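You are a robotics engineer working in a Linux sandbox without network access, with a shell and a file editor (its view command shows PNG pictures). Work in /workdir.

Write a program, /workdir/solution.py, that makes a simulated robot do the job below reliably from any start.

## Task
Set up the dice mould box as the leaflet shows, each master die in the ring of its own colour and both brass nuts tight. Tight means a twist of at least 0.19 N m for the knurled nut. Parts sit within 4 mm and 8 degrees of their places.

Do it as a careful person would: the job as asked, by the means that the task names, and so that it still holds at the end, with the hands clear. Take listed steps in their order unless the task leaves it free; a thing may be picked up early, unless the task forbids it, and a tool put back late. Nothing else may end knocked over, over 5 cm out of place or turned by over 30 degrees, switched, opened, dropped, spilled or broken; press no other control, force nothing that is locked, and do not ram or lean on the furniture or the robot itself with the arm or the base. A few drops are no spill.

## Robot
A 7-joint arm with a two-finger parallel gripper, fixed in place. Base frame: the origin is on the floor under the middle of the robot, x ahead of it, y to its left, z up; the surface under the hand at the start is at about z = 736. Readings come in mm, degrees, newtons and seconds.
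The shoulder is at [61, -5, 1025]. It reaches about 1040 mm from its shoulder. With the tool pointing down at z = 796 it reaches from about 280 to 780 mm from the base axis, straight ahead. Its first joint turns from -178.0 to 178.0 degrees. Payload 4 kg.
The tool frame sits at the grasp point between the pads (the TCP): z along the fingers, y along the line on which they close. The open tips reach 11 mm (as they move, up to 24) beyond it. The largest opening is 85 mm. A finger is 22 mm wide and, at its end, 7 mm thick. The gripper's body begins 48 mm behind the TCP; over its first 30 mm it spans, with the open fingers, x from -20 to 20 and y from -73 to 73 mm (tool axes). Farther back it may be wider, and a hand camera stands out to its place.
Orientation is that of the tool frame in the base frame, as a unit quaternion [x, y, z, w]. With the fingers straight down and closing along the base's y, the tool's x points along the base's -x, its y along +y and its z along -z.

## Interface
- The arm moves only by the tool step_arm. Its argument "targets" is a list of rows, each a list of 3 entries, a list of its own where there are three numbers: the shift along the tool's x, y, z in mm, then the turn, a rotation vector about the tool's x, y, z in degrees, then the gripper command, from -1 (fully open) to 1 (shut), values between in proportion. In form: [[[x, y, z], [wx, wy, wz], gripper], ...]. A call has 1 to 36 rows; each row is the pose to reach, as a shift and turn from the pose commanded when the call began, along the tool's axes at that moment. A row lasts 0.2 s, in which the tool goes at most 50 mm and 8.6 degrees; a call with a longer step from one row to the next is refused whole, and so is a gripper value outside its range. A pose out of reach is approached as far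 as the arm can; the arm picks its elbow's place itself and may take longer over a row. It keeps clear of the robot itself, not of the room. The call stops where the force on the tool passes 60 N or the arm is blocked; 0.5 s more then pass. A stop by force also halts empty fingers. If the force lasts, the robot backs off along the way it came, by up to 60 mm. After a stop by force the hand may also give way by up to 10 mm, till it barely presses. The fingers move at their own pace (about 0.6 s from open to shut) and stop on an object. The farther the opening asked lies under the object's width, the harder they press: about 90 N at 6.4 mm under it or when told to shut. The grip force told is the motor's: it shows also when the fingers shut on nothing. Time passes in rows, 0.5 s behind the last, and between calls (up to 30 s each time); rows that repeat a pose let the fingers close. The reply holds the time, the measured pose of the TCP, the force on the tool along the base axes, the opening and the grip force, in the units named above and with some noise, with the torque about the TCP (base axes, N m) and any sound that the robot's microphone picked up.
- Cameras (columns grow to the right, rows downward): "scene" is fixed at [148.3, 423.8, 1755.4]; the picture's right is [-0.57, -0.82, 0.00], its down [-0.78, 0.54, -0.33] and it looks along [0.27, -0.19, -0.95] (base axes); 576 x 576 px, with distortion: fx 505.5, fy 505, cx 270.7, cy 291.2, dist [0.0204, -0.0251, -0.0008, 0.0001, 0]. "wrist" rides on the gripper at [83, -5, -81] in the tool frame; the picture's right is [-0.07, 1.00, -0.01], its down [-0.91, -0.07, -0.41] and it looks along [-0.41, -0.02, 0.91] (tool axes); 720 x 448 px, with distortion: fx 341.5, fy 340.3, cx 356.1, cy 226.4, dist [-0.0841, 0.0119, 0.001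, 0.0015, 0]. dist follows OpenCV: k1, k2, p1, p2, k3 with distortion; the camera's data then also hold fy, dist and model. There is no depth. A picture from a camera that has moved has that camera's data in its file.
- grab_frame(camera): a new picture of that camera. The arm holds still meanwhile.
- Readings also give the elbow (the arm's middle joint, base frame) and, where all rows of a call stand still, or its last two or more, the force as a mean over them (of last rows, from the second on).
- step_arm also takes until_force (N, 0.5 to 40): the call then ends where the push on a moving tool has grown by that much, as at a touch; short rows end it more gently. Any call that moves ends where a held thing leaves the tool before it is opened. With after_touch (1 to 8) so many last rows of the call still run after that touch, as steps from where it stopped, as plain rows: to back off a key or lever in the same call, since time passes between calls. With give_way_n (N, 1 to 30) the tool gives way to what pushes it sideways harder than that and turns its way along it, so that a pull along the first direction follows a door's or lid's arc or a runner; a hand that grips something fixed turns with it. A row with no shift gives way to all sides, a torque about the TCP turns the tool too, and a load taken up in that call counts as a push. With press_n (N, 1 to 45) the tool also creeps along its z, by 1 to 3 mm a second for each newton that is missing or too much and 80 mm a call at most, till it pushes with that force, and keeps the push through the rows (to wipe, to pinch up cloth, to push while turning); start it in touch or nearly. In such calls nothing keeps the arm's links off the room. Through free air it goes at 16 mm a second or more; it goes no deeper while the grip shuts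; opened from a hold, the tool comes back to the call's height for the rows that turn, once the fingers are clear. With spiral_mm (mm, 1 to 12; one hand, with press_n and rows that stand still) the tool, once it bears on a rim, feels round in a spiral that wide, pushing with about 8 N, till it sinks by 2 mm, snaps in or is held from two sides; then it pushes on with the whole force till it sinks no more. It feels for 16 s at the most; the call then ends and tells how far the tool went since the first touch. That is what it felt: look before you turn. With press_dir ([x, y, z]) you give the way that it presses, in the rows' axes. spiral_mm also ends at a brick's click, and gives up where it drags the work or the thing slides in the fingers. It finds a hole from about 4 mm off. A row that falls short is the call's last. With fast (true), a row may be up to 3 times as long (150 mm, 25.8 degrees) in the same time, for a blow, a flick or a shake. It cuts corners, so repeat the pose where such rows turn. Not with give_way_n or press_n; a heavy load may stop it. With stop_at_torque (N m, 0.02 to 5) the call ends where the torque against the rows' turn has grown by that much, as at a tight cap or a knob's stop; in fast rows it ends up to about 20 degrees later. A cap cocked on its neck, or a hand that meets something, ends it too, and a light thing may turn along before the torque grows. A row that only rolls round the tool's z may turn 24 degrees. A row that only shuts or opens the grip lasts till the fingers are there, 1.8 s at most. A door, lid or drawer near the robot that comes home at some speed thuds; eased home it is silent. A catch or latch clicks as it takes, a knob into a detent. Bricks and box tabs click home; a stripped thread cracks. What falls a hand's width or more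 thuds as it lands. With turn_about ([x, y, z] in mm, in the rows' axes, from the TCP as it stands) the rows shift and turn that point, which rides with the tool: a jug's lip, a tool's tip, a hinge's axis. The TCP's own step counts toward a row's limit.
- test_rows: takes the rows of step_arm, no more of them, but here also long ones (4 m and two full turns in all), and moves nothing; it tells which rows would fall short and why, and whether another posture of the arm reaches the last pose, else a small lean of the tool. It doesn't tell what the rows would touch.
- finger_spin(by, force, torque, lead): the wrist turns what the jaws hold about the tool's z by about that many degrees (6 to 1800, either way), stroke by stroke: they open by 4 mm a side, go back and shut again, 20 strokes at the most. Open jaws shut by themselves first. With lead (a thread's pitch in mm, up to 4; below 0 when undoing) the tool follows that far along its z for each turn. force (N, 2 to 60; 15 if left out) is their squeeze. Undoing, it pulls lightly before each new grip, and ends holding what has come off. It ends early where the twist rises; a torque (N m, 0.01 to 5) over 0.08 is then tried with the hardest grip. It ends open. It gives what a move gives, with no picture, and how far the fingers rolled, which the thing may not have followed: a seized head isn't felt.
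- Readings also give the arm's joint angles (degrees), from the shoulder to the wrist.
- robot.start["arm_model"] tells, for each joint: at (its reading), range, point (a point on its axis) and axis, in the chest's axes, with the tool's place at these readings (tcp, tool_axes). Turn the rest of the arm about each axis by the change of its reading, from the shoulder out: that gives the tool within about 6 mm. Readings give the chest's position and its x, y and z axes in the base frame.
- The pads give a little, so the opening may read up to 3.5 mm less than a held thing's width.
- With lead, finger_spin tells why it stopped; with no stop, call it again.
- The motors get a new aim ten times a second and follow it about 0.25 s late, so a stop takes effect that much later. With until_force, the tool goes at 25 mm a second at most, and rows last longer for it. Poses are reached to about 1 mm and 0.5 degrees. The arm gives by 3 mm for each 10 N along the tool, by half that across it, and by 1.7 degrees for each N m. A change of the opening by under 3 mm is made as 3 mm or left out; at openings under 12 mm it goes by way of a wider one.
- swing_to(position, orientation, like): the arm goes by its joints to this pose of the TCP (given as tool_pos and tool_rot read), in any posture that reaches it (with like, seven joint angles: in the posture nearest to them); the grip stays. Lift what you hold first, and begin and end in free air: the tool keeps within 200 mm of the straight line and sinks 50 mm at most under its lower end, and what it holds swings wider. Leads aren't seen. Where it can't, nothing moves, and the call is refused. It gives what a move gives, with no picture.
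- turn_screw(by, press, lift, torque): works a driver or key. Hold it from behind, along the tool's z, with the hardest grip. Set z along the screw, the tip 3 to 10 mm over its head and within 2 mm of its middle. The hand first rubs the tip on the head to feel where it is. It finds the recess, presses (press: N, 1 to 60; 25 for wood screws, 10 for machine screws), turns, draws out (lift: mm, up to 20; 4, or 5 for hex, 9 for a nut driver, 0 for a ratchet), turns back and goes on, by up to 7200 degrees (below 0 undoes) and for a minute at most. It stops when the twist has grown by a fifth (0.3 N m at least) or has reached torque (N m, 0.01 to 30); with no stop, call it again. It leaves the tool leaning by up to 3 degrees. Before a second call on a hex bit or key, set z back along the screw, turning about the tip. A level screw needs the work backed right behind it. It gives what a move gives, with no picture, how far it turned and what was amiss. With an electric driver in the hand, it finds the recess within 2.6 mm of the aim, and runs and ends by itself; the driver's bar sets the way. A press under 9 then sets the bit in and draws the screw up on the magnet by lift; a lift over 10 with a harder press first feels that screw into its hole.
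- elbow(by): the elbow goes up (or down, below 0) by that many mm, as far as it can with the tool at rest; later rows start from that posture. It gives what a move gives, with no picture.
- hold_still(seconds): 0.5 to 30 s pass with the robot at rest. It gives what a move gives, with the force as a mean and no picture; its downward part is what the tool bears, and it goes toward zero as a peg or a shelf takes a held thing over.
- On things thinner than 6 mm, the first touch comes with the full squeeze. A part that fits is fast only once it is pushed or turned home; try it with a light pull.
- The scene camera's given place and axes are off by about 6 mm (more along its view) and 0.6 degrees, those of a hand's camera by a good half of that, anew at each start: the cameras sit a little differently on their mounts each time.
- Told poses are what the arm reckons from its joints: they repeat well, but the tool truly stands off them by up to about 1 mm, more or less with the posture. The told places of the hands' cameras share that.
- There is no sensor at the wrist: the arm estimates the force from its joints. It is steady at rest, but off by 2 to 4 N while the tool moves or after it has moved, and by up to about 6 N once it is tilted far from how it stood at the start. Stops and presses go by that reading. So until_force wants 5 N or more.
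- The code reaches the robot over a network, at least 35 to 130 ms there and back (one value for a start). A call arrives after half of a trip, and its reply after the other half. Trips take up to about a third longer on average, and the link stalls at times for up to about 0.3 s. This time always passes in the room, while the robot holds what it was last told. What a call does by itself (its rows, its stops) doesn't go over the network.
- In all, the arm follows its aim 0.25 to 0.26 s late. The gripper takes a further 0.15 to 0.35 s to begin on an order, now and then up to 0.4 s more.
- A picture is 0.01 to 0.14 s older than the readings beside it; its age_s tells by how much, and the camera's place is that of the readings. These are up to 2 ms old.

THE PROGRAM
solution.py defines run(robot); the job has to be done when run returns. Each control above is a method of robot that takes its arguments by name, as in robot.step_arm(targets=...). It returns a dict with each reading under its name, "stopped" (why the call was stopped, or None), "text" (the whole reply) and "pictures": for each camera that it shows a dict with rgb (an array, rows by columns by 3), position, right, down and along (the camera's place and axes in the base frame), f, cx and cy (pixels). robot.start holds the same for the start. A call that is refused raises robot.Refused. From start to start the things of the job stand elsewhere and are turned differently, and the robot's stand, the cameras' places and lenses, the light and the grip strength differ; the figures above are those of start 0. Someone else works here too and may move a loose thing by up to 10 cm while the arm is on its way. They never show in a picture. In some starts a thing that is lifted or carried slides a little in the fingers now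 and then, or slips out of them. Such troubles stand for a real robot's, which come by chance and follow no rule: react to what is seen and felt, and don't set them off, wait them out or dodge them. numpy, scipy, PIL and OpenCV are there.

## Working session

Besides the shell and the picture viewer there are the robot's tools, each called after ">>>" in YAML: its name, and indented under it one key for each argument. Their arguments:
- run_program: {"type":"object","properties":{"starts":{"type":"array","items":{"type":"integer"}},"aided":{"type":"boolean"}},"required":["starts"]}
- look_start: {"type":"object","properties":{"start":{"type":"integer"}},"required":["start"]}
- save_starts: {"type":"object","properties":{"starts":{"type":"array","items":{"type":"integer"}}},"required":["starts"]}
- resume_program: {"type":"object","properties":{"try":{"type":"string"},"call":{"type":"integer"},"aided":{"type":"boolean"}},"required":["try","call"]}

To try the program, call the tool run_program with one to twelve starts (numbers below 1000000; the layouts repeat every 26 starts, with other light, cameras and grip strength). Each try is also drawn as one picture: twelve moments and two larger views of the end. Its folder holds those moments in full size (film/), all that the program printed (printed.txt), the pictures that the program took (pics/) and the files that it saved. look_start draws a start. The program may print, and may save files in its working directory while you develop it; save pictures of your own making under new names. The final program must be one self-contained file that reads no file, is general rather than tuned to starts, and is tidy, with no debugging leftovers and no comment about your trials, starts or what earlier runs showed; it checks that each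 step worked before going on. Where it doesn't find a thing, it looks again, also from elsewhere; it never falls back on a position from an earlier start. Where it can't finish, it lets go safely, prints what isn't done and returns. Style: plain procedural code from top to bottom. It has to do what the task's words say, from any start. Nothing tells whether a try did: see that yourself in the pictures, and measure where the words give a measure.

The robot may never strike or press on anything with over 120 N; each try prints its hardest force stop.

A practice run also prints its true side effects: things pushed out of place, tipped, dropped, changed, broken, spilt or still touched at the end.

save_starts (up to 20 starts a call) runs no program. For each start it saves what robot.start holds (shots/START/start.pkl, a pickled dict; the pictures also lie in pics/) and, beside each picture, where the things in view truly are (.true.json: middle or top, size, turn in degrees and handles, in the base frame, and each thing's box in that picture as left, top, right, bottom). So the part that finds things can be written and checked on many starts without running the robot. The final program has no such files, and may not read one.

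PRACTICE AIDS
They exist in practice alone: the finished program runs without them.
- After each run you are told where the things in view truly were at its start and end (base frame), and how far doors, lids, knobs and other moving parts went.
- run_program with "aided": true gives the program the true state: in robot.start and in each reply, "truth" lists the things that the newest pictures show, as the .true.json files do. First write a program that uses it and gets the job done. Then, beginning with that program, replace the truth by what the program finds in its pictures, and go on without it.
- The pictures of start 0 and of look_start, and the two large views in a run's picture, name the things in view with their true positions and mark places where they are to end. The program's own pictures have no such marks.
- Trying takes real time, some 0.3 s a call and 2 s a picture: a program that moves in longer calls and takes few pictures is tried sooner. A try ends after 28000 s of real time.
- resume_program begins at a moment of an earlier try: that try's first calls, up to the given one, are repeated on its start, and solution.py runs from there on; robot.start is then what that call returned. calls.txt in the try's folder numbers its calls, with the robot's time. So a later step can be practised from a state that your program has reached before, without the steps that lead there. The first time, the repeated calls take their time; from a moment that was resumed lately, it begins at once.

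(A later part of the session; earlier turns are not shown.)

```bash
cd /workdir && wc -l src/*.py && cat dev/t5.out | tail -40 && ls runs 2>/dev/null | tail -5; ls
```

```text
   69 src/a_head.py
  270 src/b_motion.py
  315 src/c_camera.py
  404 src/d_find.py
  187 src/e_plan.py
  280 src/f_handle.py
  111 src/g_nuts.py
   48 src/z_run.py
 1684 total
0 p3:15>15+2 b2 p3:10>10+2 g2 y3:15>15+11 o11 r2:10>10+2 c1 c1 c7 c2:10>10+7 l2 l2 s5 s5 5s
1 p2:5>5+2 b2 p3:15>15+2 g2:5>5+2 y10 o10 r2 c1 c2 c2:5>5+4 c5 l2 l2 s4 s5 4s
2 p2 b2 p2 g2 y12 o12 r2 c2 c3:15>15+1 c7 c6 l3 l4:10>10 s4 s4 3s
3 p2 b2 p2 g2 y7 o7 r3:15>15+3 c1 c1 c2:5>5+3 c3 l3 l3 s4 s4 3s
4 p2 b2 p2:10>10+2 g2 y7 o2:5>5+7 r3 c1 c1 c4 c4 l3 l3 s4 s4 3s
5 p2 b3:15>15+2 p2:10>10+2 g2:5>5+2 y14 o14 r3 c1 c2 c8 c8 l3 l3 s4 s4 4s
6 p5:30>30+2 b4:25>25+2 p3:15>15+2 g2 y13 o13 r2:10>10+3 c1 c2 c7 c8 l3 l3 s4 s5 4s
7 p2 b2 p3:15>15+2 g3 y11 o3:15>15+11 r2 c2 c2:5>5+1 c4:25>25+6 c5 l2 l2 s5 s5 3s
8 p2 b2:5>5+2 p5:30>30+2 g2:10>10+2 y11 o5:25>25+11 r3 c1 c1 c5 c5 l3 l3 s4 s4 4s
9 p2 b2 p2:5>5+2 g2 y4:20>20+13 o13 r4:20>20+3 c1 c2 c8 c3:15>15+9 l3 l3 s5 s5 4s
10 p3:15>15+2 b1+2 p2 g2 y10 o7:40>40+10 r2 c1 c2:5>5+1 c4 c2:5>5+4 l2 l2 s5 s5 4s
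11 p2 b2 p2 g2 y10 o10 r3 c1 c3:20>20+1 c4 c4 l3 l3 s4 s4 2s
12 p2 b2 p2 g2 y4:20>20+8 o8 r3 c2:10>10+1 c2:10>10+2 c2 c3 l3 l3 s4 s4 3s
13 p2 b2 p2 g2 y12 o3:15>15+12 r2 c2:5>5+2 c1 c6 c6 l3 l3 s4 s4 3s
14 p2 b2 p5:30>30+2 g2 y10 o10 r3 c1 c2 c3 c4 l3 l3 s4 s4 2s
15 p2:5>5+2 b2 p2:10>10+2 g2 y11 o11 r3 c3:15>15+1 c2:5>5+2 c4 c5 l3 l3 s4 s4 4s
16 p2 b2 p2 g2:10>10+2 y10 o4:25>25+10 r2 c1 c2:5>5+1 c3 c2:10>10+3 l3 l3 s4 s4 3s
17 p2 b2:5>5+2 p2 g2 y14 o13 r3 c3:15>15+1 c2 c8 c2:5>5+8 l3 l3 s4 s4 4s
18 p2 b2 p2 g2 y10 o10 r5:30>30+2 c2 c1 c5 c5 l2 l2 s5 s5 2s
19 p2 b2 p5:25>25+2 g2 y2:5>5+14 o14 r3 c3:15>15+1 c2:10>10+2 c8 c9 l3 l3 s4 s5 4s
20 p4:25>25+2 b2:10>10+2 p2 g2 y2:5>5+7 o7 r5:30>30+3 c1 c2 c2 c3 l3 l3 s4 s5 3s
21 p2 b2 p2 g3:15>15+2 y4:25>25+6 o6 r2 c2:5>5+1 c1 c2 c2 l2 l2 s5 s5 3s
22 p2 b2 p2 g4:20>20+2 y12 o12 r2 c1 c1 c8 c8 l2:5>5 l4:15>15 s5 s5 3s
23 p1 b3:15>15+2 p2 g2 y4:20>20+8 o8 r3 c3:20>20+1 c1 c2 c2 l3 l3 s4 s4 3s
24 p2 b2 p4:20>20+2 g2 y14 o13 r4:20>20+3 c2:5>5+1 c2:5>5+2 c5:30>30+8 c8 l3 l3 s4 s4 4s
25 p4:20>20+2 b2 p2 g2 y7 o3:15>15+7 r3:15>15+2 c3:20>20+2 c1 c3 c2 l3 l3 s4 s4 3s
27 p1 b1 p1 g2:5>5+1 y7 o7 r2 c1 c2 c4:25>25+1 c2 l2 l2 s4 s5 2s
025_start103
025_start106
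025_start108
025_start109
026_start104
__pycache__
dev
m1.png
m2.png
m3.png
pics
runs
shots
solution.py
src
src_bak1
src_bak2
src_old
start0
```

```bash
cd /workdir && cat src/a_head.py src/b_motion.py src/c_camera.py
```

```text
"""Sets up the dice mould box: dice, register cones, walls, clamp frame, nuts.

Lengths are in mm and angles in degrees. The kit's measures are nominal; its
scale, all places and the hand camera's mounting error are measured on the spot.
A pose is [x, y, z, roll, pitch, yaw, scale].
"""
from contextlib import suppress
from functools import lru_cache
from itertools import product

import cv2
import numpy as np
from scipy.ndimage import gaussian_filter1d
from scipy.optimize import least_squares, linear_sum_assignment
from scipy.spatial import cKDTree
from scipy.spatial.transform import Rotation

UP = np.array([0.0, 0.0, 1.0])
LEVEL = np.eye(3)
arm = {}   # the last reading, the commanded pose and opening, what is held, the arm's measures
kit = {}   # what is known of the things on the table

# Half lengths and half widths, places on the plate, and heights.
PLATE = np.array([128.0, 68.0])
GROOVE = np.array([90.35, 52.4])
FRAME = np.array([126.0, 61.0])
WINDOW = np.array([84.0, 46.0])
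RACK = np.array([102.3, 85.0])
WALLS = {"long wall": np.array([92.5, 2.5, 28.0]), "short wall": np.array([49.5, 2.5, 28.0])}
SOCKETS = np.array([[36, 19], [0, 19], [-36, 19], [54, -20], [18, -20], [-18, -20], [-54, -20]], float)
CONE_HOLES = np.array([[77, 39], [-77, 39], [77, -39], [-77, -39]], float)
STUDS = np.array([[114, 0], [-114, 0]], float)
SLOTS = (("long wall", -63.0), ("long wall", -21.0), ("short wall", 21.0), ("short wall", 63.0))
PLATE_THICKNESS, RACK_THICKNESS, FRAME_THICKNESS = 18.0, 16.0, 8.0
STUD_HEIGHT, WALL_HEIGHT, FRAME_HEIGHT, SLOT_DEPTH = 66.0, 56.0, 54.0, 12.0

# The round parts: hue range and least saturation; radius and height along the body that is gripped and along the rest.
DICE = ("purple", "blue", "pink", "green", "yellow", "orange", "red")
HUES = {"purple": (248, 298, 0.3), "blue": (205, 246, 0.42), "pink": (300, 345, 0.22), "green": (72, 150, 0.3),
        "yellow": (34, 70, 0.4), "orange": (12, 35, 0.45), "red": (346, 371, 0.28), "nut": (34, 70, 0.4)}
PROFILES = {"die": (((9.5, 0), (11, 1.5), (11, 14)), ((3, 15), (9.5, 26), (9.5, 34), (3, 41))),
            "cone": (((5.4, 0), (6, 0.6), (6, 16), (3, 22)),),
            "nut": (((13.8, 8), (13.8, 19)), ((8, 0), (8, 8)))}
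HEIGHTS = {"purple": 43.0, "blue": 41.7, "pink": 40.5, "green": 40.5, "yellow": 42.5, "orange": 44.0, "red": 34.5,
           "cone": 22.0, "nut": 19.0}
COUNTS = {"die": 1, "cone": 4, "nut": 2, "long wall": 2, "short wall": 2, "frame": 1}
LOOKALIKES = ("yellow", "nut")

# For each shape: its width in the jaws, the lines along which the pads can bear on it, how far above its underside
# they stay while it is fitted, and how deep it goes into its seat.
WIDTHS = {"die": 22.0, "cone": 12.0, "nut": 26.5, "long wall": 5.0, "short wall": 5.0, "frame": 12.0}
HANDLES = {"die": [((0, 0, 0), (0, 0, 14))], "cone": [((0, 0, 0), (0, 0, 16))], "nut": [((0, 0, 8), (0, 0, 18.5))],
           "long wall": [((x, 0, 8), (x, 0, 28)) for x in (0, 35, -35, 70, -70)],
           "short wall": [((x, 0, 8), (x, 0, 28)) for x in (19, -19, 36, -36)],
           "frame": [((0, y, 0), (0, y, 12)) for y in (-54, 54)]}
PAD_HEIGHTS = {"die": 5.0, "cone": 5.0, "nut": 8.5, "long wall": 36.0, "short wall": 38.0, "frame": 9.5}
SEAT_DEPTHS = {"die": 6.0, "cone": 6.0, "nut": 6.0, "long wall": 10.0, "short wall": 10.0, "frame": 20.0}

ROUGH_TABLE = 740.0    # the table's height till it is measured
SHORTFALL = 2.8        # a part that is this near to the bottom of its seat is surely in it
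CLEAR_HEIGHT = 145.0   # the tool travels this far above the table
DRAG = 32.0            # how far a part is drawn along at a time
STROKE = 288.0         # one turn of the wrist
ATTEMPTS = 24          # at each step
TIGHT = 0.19           # N m


class Setback(Exception):
    """A step did not work out."""


# ---------------------------------------------------------------- poses and shapes

def wrap(angle, period=360):
    return (angle + period / 2) % period - period / 2


def turn(rotvec):
    return cv2.Rodrigues(np.radians(np.asarray(rotvec, float)))[0]


def along(heading):
    return turn([0, 0, heading])[:, 0]


def azimuth(vector):
    return np.degrees(np.arctan2(vector[1], vector[0]))


def axes_of(pose):
    return turn([0, 0, pose[5]]) @ turn([pose[3], pose[4], 0])


def pose_from(origin, axes):
    _, _, z, w = Rotation.from_matrix(axes).as_quat()
    yaw = wrap(2 * azimuth([w, z]))
    return np.r_[origin, Rotation.from_matrix(turn([0, 0, -yaw]) @ axes).as_rotvec(degrees=True)[:2], yaw, kit["scale"]]


def upright(pose):
    return axes_of(pose)[2, 2] > 0.95


def placed(pose, points):
    return np.asarray(points, float) * pose[6] @ axes_of(pose).T + pose[:3]


def on_plate(place):
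    """The pose of a place, [x, y, z, yaw], on the plate."""
    return np.r_[placed(kit["plate"], place[:3]), 0, 0, kit["plate"][5] + place[3], kit["scale"]]


def pose_of(part):
    return on_plate(part["place"]) if "place" in part else part["pose"]


def shape_of(kind):
    return "die" if kind in DICE else kind


def is_round(kind):
    return shape_of(kind) in PROFILES


def lookalikes(kind):
    return LOOKALIKES if kind in LOOKALIKES else (kind,)


def block(low, high, step=(5, 5, 14)):
    """Points that fill a box."""
    ticks = [np.linspace(a, b, int(np.ceil((b - a) / gap)) + 1) for a, b, gap in zip(low, high, step)]
    return np.stack(np.meshgrid(*ticks), -1).reshape(-1, 3)


def box_corners(low, high):
    return np.array([[x, y, z] for x in (low[0], high[0]) for y in (low[1], high[1]) for z in (low[2], high[2])], float)


def circle_edges(centre, radius, height=0.0, count=24):
    """Points along a circle and its outward normals, as rows of six."""
    angles = np.arange(count) * 2 * np.pi / count
    normals = np.c_[np.cos(angles), np.sin(angles), np.zeros(count)]
    return np.c_[normals * radius + [centre[0], centre[1], height], normals]


def rectangle_edges(half, step=4.0):
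    xs, ys = (np.linspace(3 - size, size - 3, max(int(2 * size / step), 5)) for size in half)
    return np.array([[sign * half[0], y, 0, sign, 0, 0] for sign in (1, -1) for y in ys] +
                    [[x, sign * half[1], 0, 0, sign, 0] for sign in (1, -1) for x in xs], float)


def turned_body(profile):
    return np.vstack([circle_edges((0, 0), radius, height, 48)[:, :3] for radius, height in profile])


@lru_cache(maxsize=None)
def pieces(kind):
    """A part as convex clouds of points. Its origin is the middle of a wall, of the frame's top face or of a round part's foot."""
    if kind in WALLS:
        return [block(-WALLS[kind], WALLS[kind], (5, 5, 7))]
    if kind == "frame":
        half = [block((WINDOW[0], -FRAME[1], -FRAME_THICKNESS), (*FRAME, 0)),
                block((-WINDOW[0], WINDOW[1], -FRAME_THICKNESS), (WINDOW[0], FRAME[1], 0)), block((-25, 48, 0), (25, 60, 12))]
        return half + [piece * [-1, -1, 1] for piece in half]
    return [turned_body(profile) for profile in PROFILES[shape_of(kind)]]


def body(kind, pose):
    return placed(pose, np.vstack(pieces(kind)))


# ---------------------------------------------------------------- the arm

def hand(heading, tilt=0.0):
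    """Tool axes with the camera on the side of heading and the fingers swung that way by tilt."""
    return turn([0, 0, heading]) @ turn([0, -tilt, 0]) @ np.diag([1.0, -1.0, -1.0])


def heading_of(axes):
    return azimuth(axes[:, 1]) + 90


def bearing(point):
    return azimuth(point[:3] - arm["shoulder"])


def tool_pose():
    reading = arm["reading"]
    return np.array(reading["tool_pos"], float), Rotation.from_quat(reading["tool_rot"]).as_matrix()


def tip_reach(opening):
    """How far the finger tips stand beyond the TCP."""
    return np.sqrt(57.0 ** 2 - (opening / 2 - 6) ** 2) - 33


def hand_boxes(opening):
    """Boxes round the fingers (the first six), the gripper's body and the camera, in tool axes."""
    tip, half = tip_reach(opening), opening / 2
    boxes = []
    for width, inner, outer, front, back in ((11, 0, 7.5, 0, 38), (8, 0, 14, 9, 46), (20, -4, 33, 46, 75)):
        boxes.append(([-width, half + inner, tip - back], [width, half + outer, tip - front]))
        boxes.append(([-width, -half - outer, tip - back], [width, -half - inner, tip - front]))
    boxes += [([-20, -73, -78], [20, 73, -48]), ([-48, -65, -260], [48, 65, -70]), ([40, -35, -150], [112, 35, -65])]
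    return np.array(boxes, float)


def learn_arm(start):
    model = start["arm_model"]
    points = np.array(model["point"]) + start["chest position"]
    chain = np.array([points[1], points[3], points[5], np.add(model["tcp"], start["chest position"])])
    arm.update(reading=start, opening=85.0, held=None, mount_error=np.zeros(6), mount_doubt=6.0, balance=np.ones(3),
               limits=np.array(model["range"]), shoulder=np.r_[points[0, :2], points[1, 2]],
               links=np.linalg.norm(np.diff(chain, axis=0), axis=1))
    arm["aim"] = position, axes = tool_pose()
    picture = start["pictures"]["wrist"]
    arm["focal"] = picture["f"]
    arm["camera"] = axes.T @ (picture["position"] - position)
    arm["camera_axes"] = axes.T @ np.array([picture["right"], picture["down"], picture["along"]]).T


def posture(position, axes, spare=8):
    """Elbow-up joint angles for a tool pose, or None if it is out of easy reach."""
    upper, fore, palm = arm["links"]
    wrist = position - palm * axes[:, 2]
    offset = wrist - arm["shoulder"]
    span = np.linalg.norm(offset)
    if not abs(upper - fore) + spare < span < upper + fore - spare:
        return None
    elbow = np.arccos((span ** 2 - upper ** 2 - fore ** 2) / (2 * upper * fore))
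    lean = np.arccos(offset[2] / span) - np.arctan2(fore * np.sin(elbow), upper + fore * np.cos(elbow))
    forearm = turn([0, 0, bearing(wrist)]) @ turn([0, np.degrees(lean + elbow), 0])
    rest = forearm.T @ axes @ turn([0, 0, 180])
    joints = np.r_[bearing(wrist), np.degrees([lean, 0, elbow, -np.arctan2(rest[1, 2], rest[0, 2]),
                                               np.arccos(rest[2, 2]), -np.arctan2(rest[2, 1], -rest[2, 0])])]
    inside = (joints > arm["limits"][:, 0] + spare / 2) & (joints < arm["limits"][:, 1] - spare / 2)
    return joints if inside.all() and joints[5] > spare + 4 and abs(joints[6]) < 168 - spare else None


def take_reading(reading, aim):
    """Note the reply to a move; True if the move reached its aim."""
    arm["reading"] = reading
    arrived = not reading["stopped"] and "out of reach" not in reading["text"]
    arm["aim"] = aim if arrived else tool_pose()
    if arm["held"] and reading["gripper_width"] < arm["held"]["width"] - 3 and \
            (reading["grip_force"] < 5 or reading["gripper_width"] < 2):
        kit["doubtful"].append(held_pose()[:3])
        arm["held"] = None
        raise Setback("it slipped out of the fingers")
    return arrived


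def held_pose():
    position, axes = tool_pose()
    return pose_from(position + axes @ arm["held"]["origin"], axes @ arm["held"]["axes"])


def step(robot, moves, **options):
    """One step_arm call with these shifts and turns along the tool's axes; True if it ran to its end."""
    position, axes = arm["aim"]
    grip = float(np.clip(1 - arm["opening"] / 42.5, -1, 1))
    rows = [[shift.tolist(), twist.tolist(), grip] for shift, twist in np.array(moves, float)]
    return take_reading(robot.step_arm(targets=rows, **options), (position + axes @ rows[-1][0], axes @ turn(rows[-1][1])))


def glide(robot, position, axes=None, pace=30.0, **options):
    """Straight move, by pace mm a row; True if it ran to its end."""
    while True:
        origin, old_axes = arm["aim"]
        shift = old_axes.T @ (position - origin)
        twist = np.zeros(3) if axes is None else Rotation.from_matrix(old_axes.T @ axes).as_rotvec(degrees=True)
        count = int(max(np.linalg.norm(shift) / pace, np.linalg.norm(twist) / 8)) + 1
        arrived = step(robot, [(shift * row / count, twist * row / count) for row in range(1, min(count, 36) + 1)], **options)
        if count <= 36 or not arrived:
            return arrived


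def lower(robot, height, force, pace):
    """Go straight down to this height or till the tool meets something; returns the height that it got to."""
    position, axes = arm["aim"]
    glide(robot, np.r_[position[:2], height], pace=pace, until_force=force)
    arm["aim"] = np.r_[position[:2], arm["aim"][0][2]], axes
    return tool_pose()[0][2]


def lift(robot, by, pace=20.0):
    glide(robot, arm["aim"][0] + UP * by, pace=pace)


def roll(robot, angle, sink=0.0, pace=23.0, **options):
    """Turn about the tool's own axis (clockwise from above) and sink along it; True if it ran to its end."""
    parts = np.linspace(0, 1, int(abs(angle) / pace) + 2)[1:]
    return step(robot, [(UP * sink * part, UP * angle * part) for part in parts], **options)


def set_jaws(robot, opening):
    arm["opening"] = max(opening, 0.0)
    roll(robot, 0)
    return arm["reading"]["gripper_width"]


def swing(robot, position, axes):
    """Move by the joints into the elbow-up posture, or else in a straight line."""
    joints = posture(position, axes, 2)
    if joints is not None:
        with suppress(robot.Refused):
            return take_reading(robot.swing_to(position=position.tolist(), like=joints.tolist(),
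                                               orientation=Rotation.from_matrix(axes).as_quat().tolist()), (position, axes))
    say('# REFUSED swing', joints)
    return glide(robot, position, axes)


def raised(position, axes, level):
    """The place above position at that level, drawn in as far as the reach demands."""
    above = np.r_[position[:2], max(position[2], level)]
    inward = -along(bearing(position))
    return next((above + inward * shift for shift in range(0, 200, 5) if posture(above + inward * shift, axes, 4) is not None), above)


def clear_level():
    """The height at which the empty hand passes over everything, also over a wall that has been stood on end."""
    return max(kit["table"] + CLEAR_HEIGHT, kit["tallest"] + 50)


def travel(robot, position, axes):
    """Go up clear of everything on the table, across, and down to the pose. A hand that changes its tilt sags on the way."""
    start, old_axes = arm["aim"]
    level = clear_level()
    if arm["held"]:
        cloud = (body(arm["held"]["part"]["kind"], held_pose()) - start) @ old_axes
        level = kit["table"] + CLEAR_HEIGHT - 30 - min((cloud @ old_axes[2]).min(), (cloud @ axes[2]).min(), -30)
    level += min(70 * np.linalg.norm(axes[:, 2] - old_axes[:, 2]), 50)
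    above = raised(position, axes, level)
    arrived = start[2] > level - 5 or glide(robot, raised(start, old_axes, level))
    arrived = arrived and swing(robot, above, axes)
    care = dict(until_force=20) if arm["held"] or position[2] < kit["table"] + CLEAR_HEIGHT - 21 else {}
    if not (arrived and (np.allclose(above, position) or glide(robot, position, axes, **care))):
        kit["off_mat"] = np.vstack([kit["off_mat"], position])
        raise Setback("the arm did not get there")


# ---------------------------------------------------------------- the hand camera

def snapshot(robot):
    picture = robot.grab_frame(camera="wrist")["pictures"]["wrist"]
    view = dict(picture, rgb=(picture["rgb"] * arm["balance"]).astype(np.float32),
                open=np.ones(picture["rgb"].shape[:2], np.float32))
    position, axes = tool_pose()
    return masked(view, [box_corners(low - arm["mount_doubt"], high + arm["mount_doubt"]) @ axes.T + position
                         for low, high in hand_boxes(arm["reading"]["gripper_width"])[:6]])


def masked(view, clouds):
    """The view without what these convex bodies hide."""
    hidden = np.zeros(view["open"].shape, np.uint8)
    for cloud in clouds:
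        cv2.fillConvexPoly(hidden, cv2.convexHull(project(view, cloud).round().astype(np.int32)), 1)
    return dict(view, open=view["open"] * (1 - hidden))


def camera_pose(view):
    axes = np.array([view["right"], view["down"], view["along"]]).T
    return view["position"] + axes @ arm["mount_error"][:3], axes @ turn(arm["mount_error"][3:])


def project(view, points):
    origin, axes = camera_pose(view)
    local = (points - origin) @ axes
    x, y = (np.clip(local[..., i] / np.maximum(local[..., 2], 1), -2, 2) for i in (0, 1))
    k1, k2, p1, p2, k3 = view["dist"]
    r2 = np.minimum(x * x + y * y, 2.5)
    gain = 1 + r2 * (k1 + r2 * (k2 + r2 * k3))
    return np.stack([view["f"] * (x * gain + 2 * p1 * x * y + p2 * (r2 + 2 * x * x)) + view["cx"],
                     view["fy"] * (y * gain + p1 * (r2 + 2 * y * y) + 2 * p2 * x * y) + view["cy"]], -1)


def unproject(view, pixels, height):
    """The points at this height that the pixels show."""
    lens = np.array([[view["f"], 0, view["cx"]], [0, view["fy"], view["cy"]], [0, 0, 1]])
    flat = cv2.undistortPoints(np.array(pixels, float).reshape(-1, 1, 2), lens, np.array(view["dist"], float))[:, 0]
    origin, axes = camera_pose(view)
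    rays = np.c_[flat, np.ones(len(flat))] @ axes.T
    return origin + rays * (height - origin[2]) / np.minimum(rays[:, 2:], -0.05)


def sample(image, pixels):
    pixels = pixels.astype(np.float32)
    return cv2.remap(image, pixels[..., 0], pixels[..., 1], cv2.INTER_LINEAR)


def viewpoint(target, distance, heading, pitch):
    """The tool pose from which the camera looks at target, pitch degrees off the vertical."""
    sight = arm["camera_axes"][:, 2]
    axes = hand(heading, pitch + np.degrees(np.arctan2(-sight[0], sight[2])))
    return target - axes @ (arm["camera"] + sight * distance), axes


# ---------------------------------------------------------------- colours

def ramp(value, low, high):
    return np.clip((value - low) / (high - low), 0, 1).astype(np.float32)


def hsv(view):
    if "hsv" not in view:
        view["hsv"] = cv2.split(cv2.cvtColor(cv2.GaussianBlur(view["rgb"], (0, 0), 0.8), cv2.COLOR_RGB2HSV))
    return view["hsv"]


def hue_within(view, low, high, blur=3):
    return ramp(-abs(wrap(hsv(view)[0] - (low + high) / 2)), (low - high) / 2 - blur, (low - high) / 2 + blur)


def greyness(view):
    return view["rgb"].min(axis=2)


def coolness(view):
    return view["rgb"][..., 1:].mean(axis=2) - view["rgb"][..., 0]


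def warmth(view):
    return np.maximum(-coolness(view), -10)


def plate_colour(view):
    _, saturation, value = hsv(view)
    return ramp(-saturation, -0.16, -0.08) * ramp(value / kit["mat_value"], 0.8, 1.1)


def mat_colour(view):
    _, saturation, value = hsv(view)
    return hue_within(view, kit["mat_hue"] - 40, kit["mat_hue"] + 30) * ramp(saturation, 0.04, 0.08) * \
        ramp(value / kit["mat_value"], 0.15, 0.25)


def part_colour(view, kind):
    _, saturation, value = hsv(view)
    if kind == "cone":
        around = cv2.medianBlur(np.clip(value, 0, 255).astype(np.uint8), 61) + 1.0
        return ramp(-value / around, -0.7, -0.5) * ramp(-saturation * value / around, -0.17, -0.1)
    if kind == "green":
        _, green, blue = cv2.split(cv2.GaussianBlur(view["rgb"], (0, 0), 0.8))
        return hue_within(view, 72, 150) * ramp((green - blue) / (green + 5) - kit["mat_tint"], 0.12, 0.26)
    low, high, pale = HUES[kind]
    if kind in LOOKALIKES:
        pale = pale - 0.22 * ramp(value / kit["mat_value"], 1.3, 1.6) * hue_within(view, 43, 60)
    return hue_within(view, low, high) * ramp(saturation, pale - 0.08, pale + 0.08)


def ring_colour(view):
    return ramp(hsv(view)[1], 0.12, 0.4)


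def frame_colour(view):
    return hue_within(view, 8, 40) * ramp(hsv(view)[1], 0.55, 0.68)


def wall_colour(view):
    red, _, blue = cv2.split(cv2.GaussianBlur(view["rgb"], (0, 0), 0.8))
    mat_red, _, mat_blue = kit["mat_rgb"]
    return hue_within(view, 140, 200) * ramp((blue - red) / (blue + red + 10) - (mat_blue - mat_red) / (mat_blue + mat_red + 10), 0.03, 0.13)


def flat_colour(view, kind):
    return frame_colour(view) if kind == "frame" else wall_colour(view)


def rack_colour(view):
    _, saturation, value = hsv(view)
    return hue_within(view, 5, 65) * ramp(saturation, 0.1, 0.18) * ramp(-saturation, -0.68, -0.58) * \
        ramp(value / kit["mat_value"], 0.9, 1.2)


# ---------------------------------------------------------------- fitting shapes to pictures

def top_view(views, colour, centre, half, cell, slope=LEVEL):
    """How much of a colour lies in a plane round centre: 1 for all, -1 for none, 0 where unseen."""
    steps = np.arange(-half, half + cell / 2, cell)
    grid = np.stack(np.meshgrid(steps, steps), -1) @ slope.T[:2] + centre
    total, seen = 0, 0
    for view in views:
        pixels = project(view, grid)
        total = total + sample((2 * colour(view) - 1) * view["open"], pixels)
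        seen = seen + sample(view["open"], pixels)
    return grid, total / np.maximum(seen, 1)


def search(views, colour, pattern, size, centre, radius, cell, yaws, scales, slope=LEVEL):
    """The pose within radius of centre at which a flat pattern agrees best, and that agreement."""
    rim = int(size / cell)
    grid, picture = top_view(views, colour, centre, radius + rim * cell, cell, slope)
    x, y = np.meshgrid(np.arange(-rim, rim + 1) * cell, np.arange(-rim, rim + 1) * cell)
    best = (None, -1.0)
    for yaw in yaws:
        cos, sin, _ = along(yaw)
        for scale in scales:
            template = pattern((x * cos + y * sin) / scale, (y * cos - x * sin) / scale).astype(np.float32)
            _, score, _, (column, row) = cv2.minMaxLoc(cv2.matchTemplate(picture, template / abs(template).sum(), cv2.TM_CCORR))
            if score > best[1]:
                best = np.r_[pose_from(grid[row + rim, column + rim], slope @ turn(UP * yaw))[:6], scale], score
    return best


def within(x, y, half):
    return 1.0 * ((abs(x) < half[0]) & (abs(y) < half[1]))


def plate_pattern(x, y):
    groove = within(x, y, GROOVE + 3) - within(x, y, GROOVE - 3)
    return 2 * within(x, y, PLATE) - within(x, y, PLATE + 14) - 2 * groove - within(x, y, (70, 35))


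def ring_pattern(x, y):
    off = abs(np.min([np.hypot(x - a, y - b) for a, b in SOCKETS], axis=0) - 13.4)
    return 1.0 * (off < 1.6) - 1.0 * ((off > 2.2) & (off < 3.8))


def frame_pattern(x, y):
    return 2 * (within(x, y, FRAME) - within(x, y, WINDOW)) - within(x, y, FRAME + 12) + within(x, y, WINDOW - 12)


def rack_pattern(x, y):
    return 2 * within(x, y, RACK) - within(x, y, RACK + 16) - 0.7 * within(x, y, RACK - 16)


def wall_top_pattern(x, y):
    return (abs(x) < 70) * sum(3 * within(x, y - slot, WALLS[kind]) - within(x, y - slot, WALLS[kind] + [9, 5, 0]) for kind, slot in SLOTS)


def face_pattern(half):
    rim = min(3 + half.min(), 12)
    return lambda x, y: within(x, y, half) * np.prod(1 + rim / half) - within(x, y, half + rim)


def hollow(edges):
    return edges * [1, 1, 1, -1, -1, -1]


def slab_outline(view, pose, edges, thickness):
    """A slab's outline runs along its underside wherever the camera sees its side."""
    eye = (camera_pose(view)[0] - pose[:3]) @ axes_of(pose) / pose[6]
    facing = ((eye - edges[:, :3]) * edges[:, 3:]).sum(axis=1) > 0
    return edges - np.outer(facing, [0, 0, thickness, 0, 0, 0])


def plate_edges(view, pose):
    return np.vstack([rectangle_edges(PLATE), hollow(rectangle_edges(GROOVE + 2.75)), rectangle_edges(GROOVE - 2.75)] +
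                     [hollow(circle_edges(socket, 14.9)) for socket in SOCKETS])


def frame_edges(view, pose):
    edges = np.vstack([rectangle_edges(FRAME, 3), hollow(rectangle_edges(WINDOW, 3))] +
                      [hollow(circle_edges(stud, 3.6, count=12)) for stud in STUDS])
    return slab_outline(view, pose, edges[abs(edges[:, 0]) > 38], FRAME_THICKNESS)


def wall_edges(kind, pose):
    """The outline of the face that a wall turns upward, as rows of point, normal and tangent."""
    rise = axes_of(pose)[2] * [1, 3, 1]
    face = np.roll(LEVEL, 2 - abs(rise).argmax(), axis=0) * np.sign(rise[abs(rise).argmax()])
    half = abs(face @ WALLS[kind])
    points, normals = np.hsplit(rectangle_edges(half[:2]), 2)
    return np.hstack([(points + UP * half[2]) @ face, normals @ face, np.cross(normals, UP) @ face])


def wall_top_edges(view, pose):
    return np.vstack([rectangle_edges(WALLS[kind][:2]) + [0, slot, 0, 0, 0, 0] for kind, slot in SLOTS])


def pad_edges():
    """The outline of the wide open pads in tool axes, as rows of point, normal and tangent."""
    return np.array([[-11, y, z, -1, 0, 0, 0, 0, 1] for y in (-42.9, 42.9) for z in np.linspace(-17, 7, 20)] +
                    [[x, y, 10.7, 0, 0, 1, 1, 0, 0] for y in (-42.9, 42.9) for x in np.linspace(-7, 7, 20)])


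def hull_edges(view, pose, cloud, count=60):
    """The outline of a convex body, as rows of point, normal and tangent."""
    pixels = project(view, placed(pose, cloud)).astype(np.float32)
    ring = cv2.convexHull(pixels, returnPoints=False)[:, 0]
    ring = np.r_[ring, ring[0]]
    way = np.r_[0, np.cumsum(np.linalg.norm(np.diff(pixels[ring], axis=0), axis=1) + 1e-6)]
    stops = np.interp((np.arange(count) + 0.5) / count * way[-1], way, np.arange(len(ring)))
    sides = np.diff(cloud[ring], axis=0)[stops.astype(int)]
    points = cloud[ring][stops.astype(int)] + sides * (stops % 1)[:, None]
    return np.c_[points, points - cloud.mean(axis=0), sides]


def round_edges(view, pose, kind):
    """The outline of a cone, a nut's head or top face, or what a die leaves in view of its foot."""
    if kind == "nut" and upright(pose):
        radius, height = PROFILES["nut"][0][1]
        return np.vstack([circle_edges((0, 0), radius, height, 48), hollow(circle_edges((0, 0), 3.1, height))])
    edges = hull_edges(view, pose, pieces(kind)[0])
    if kind not in DICE:
        return edges
    sights = edges[:, :3] - (camera_pose(view)[0] - pose[:3]) @ axes_of(pose) / pose[6]
    off_head = np.linalg.norm(np.cross(sights, edges[:, :3] - [0, 0, 30]), axis=1) / np.linalg.norm(sights, axis=1)
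    return edges[off_head >= min(12.5, np.quantile(off_head, 0.7))]


def find_edges(view, image, pose, edges, reach):
    """Where the image falls most steeply within reach pixels of each edge point."""
    pose = view.get("anchor", pose)
    tangents = np.cross(edges[:, 3:], UP) if edges.shape[1] == 6 else edges[:, 6:]
    pixels = project(view, placed(pose, edges[:, :3]))
    normals = (project(view, placed(pose, edges[:, :3] + 0.1 * tangents)) - pixels)[:, ::-1] * [1, -1]
    outward = project(view, placed(pose, edges[:, :3] + 0.1 * edges[:, 3:6])) - pixels
    normals *= (np.sign((normals * outward).sum(axis=1)) / (np.linalg.norm(normals, axis=1) + 1e-9))[:, None]
    steps = np.arange(-reach - 2, reach + 2.01, 0.25)
    probes = pixels[:, None] + normals[:, None] * steps[:, None]
    aside = normals[:, None, ::-1] * [1, -1]
    profile = sum(sample(image, probes + aside * shift) for shift in (-1, 0, 1)) / 3
    fall = -4 * gaussian_filter1d(profile, 3, axis=1, order=1)
    index = np.arange(len(edges))
    peak = 8 + fall[:, 8:-8].argmax(axis=1)
    before, top, after = (fall[index, peak + shift] for shift in (-1, 0, 1))
    good = (top > before) & (top >= after) & (top > 2.0) & (sample(view["open"], probes)[index, peak] > 0.99)
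    good &= ((probes[:, [0, -1]] > 1) & (probes[:, [0, -1]] < np.array(image.shape[::-1]) - 2)).all(axis=(1, 2))
    offset = steps[peak] + 0.125 * (after - before) / np.maximum(2 * top - before - after, 1e-6)
    visible = sample(view["open"], pixels[None])[0] > 0.99
    return edges[good, :6], (pixels + normals * offset[:, None])[good], normals[good], edges[visible, :6]


def fit(views, shade, edges_of, guess, spread, reaches=(5, 3, 2), calibrate=False):
    """Refine a pose (and, to calibrate, the camera's mount) on the edges of shade(view).

    spread tells how far each value of the guess may be off; 0 fixes it.
    Returns the pose and the share of the visible outline that was found, lengthwise and crosswise.
    """
    images = [shade(view) for view in views]
    start = np.r_[guess, arm["mount_error"]]
    spread = np.r_[spread, np.array([5, 5, 5, 0.6, 0.6, 0.6]) * calibrate]
    free = np.eye(len(start))[spread > 0] * spread
    change = np.zeros(len(free))
    for reach in reaches:
        pose = (start + change @ free)[:7]
        found = [find_edges(view, image, pose, edges_of(view, pose), reach) for view, image in zip(views, images)]

        def misses(trial):
            values = start + trial @ free
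            arm["mount_error"] = values[7:]
            return np.concatenate([((project(view, placed(view.get("anchor", values), edges[:, :3])) - pixels) * normals).sum(axis=1)
                                   for view, (edges, pixels, normals, _) in zip(views, found)])

        for _ in range(6):
            miss = misses(change)
            slopes = np.array([misses(change + 0.01 * step) - miss for step in np.eye(len(free))]) / 0.01
            weighted = slopes / (1 + (miss / (0.25 * reach)) ** 2)
            change = change - np.linalg.solve(weighted @ slopes.T + np.eye(len(free)), weighted @ miss + change)
        fitting = abs(misses(change)) < 1
    hits, visible = (np.bincount(abs(edges[:, 3]) > abs(edges[:, 4]), minlength=2) for edges in
                     (np.vstack([item[0] for item in found])[fitting], np.vstack([item[3] for item in found])))
    return (start + change @ free)[:7], min(hits.sum() / max(visible.sum(), 10), *((hits + 4) / (visible + 4)))
```

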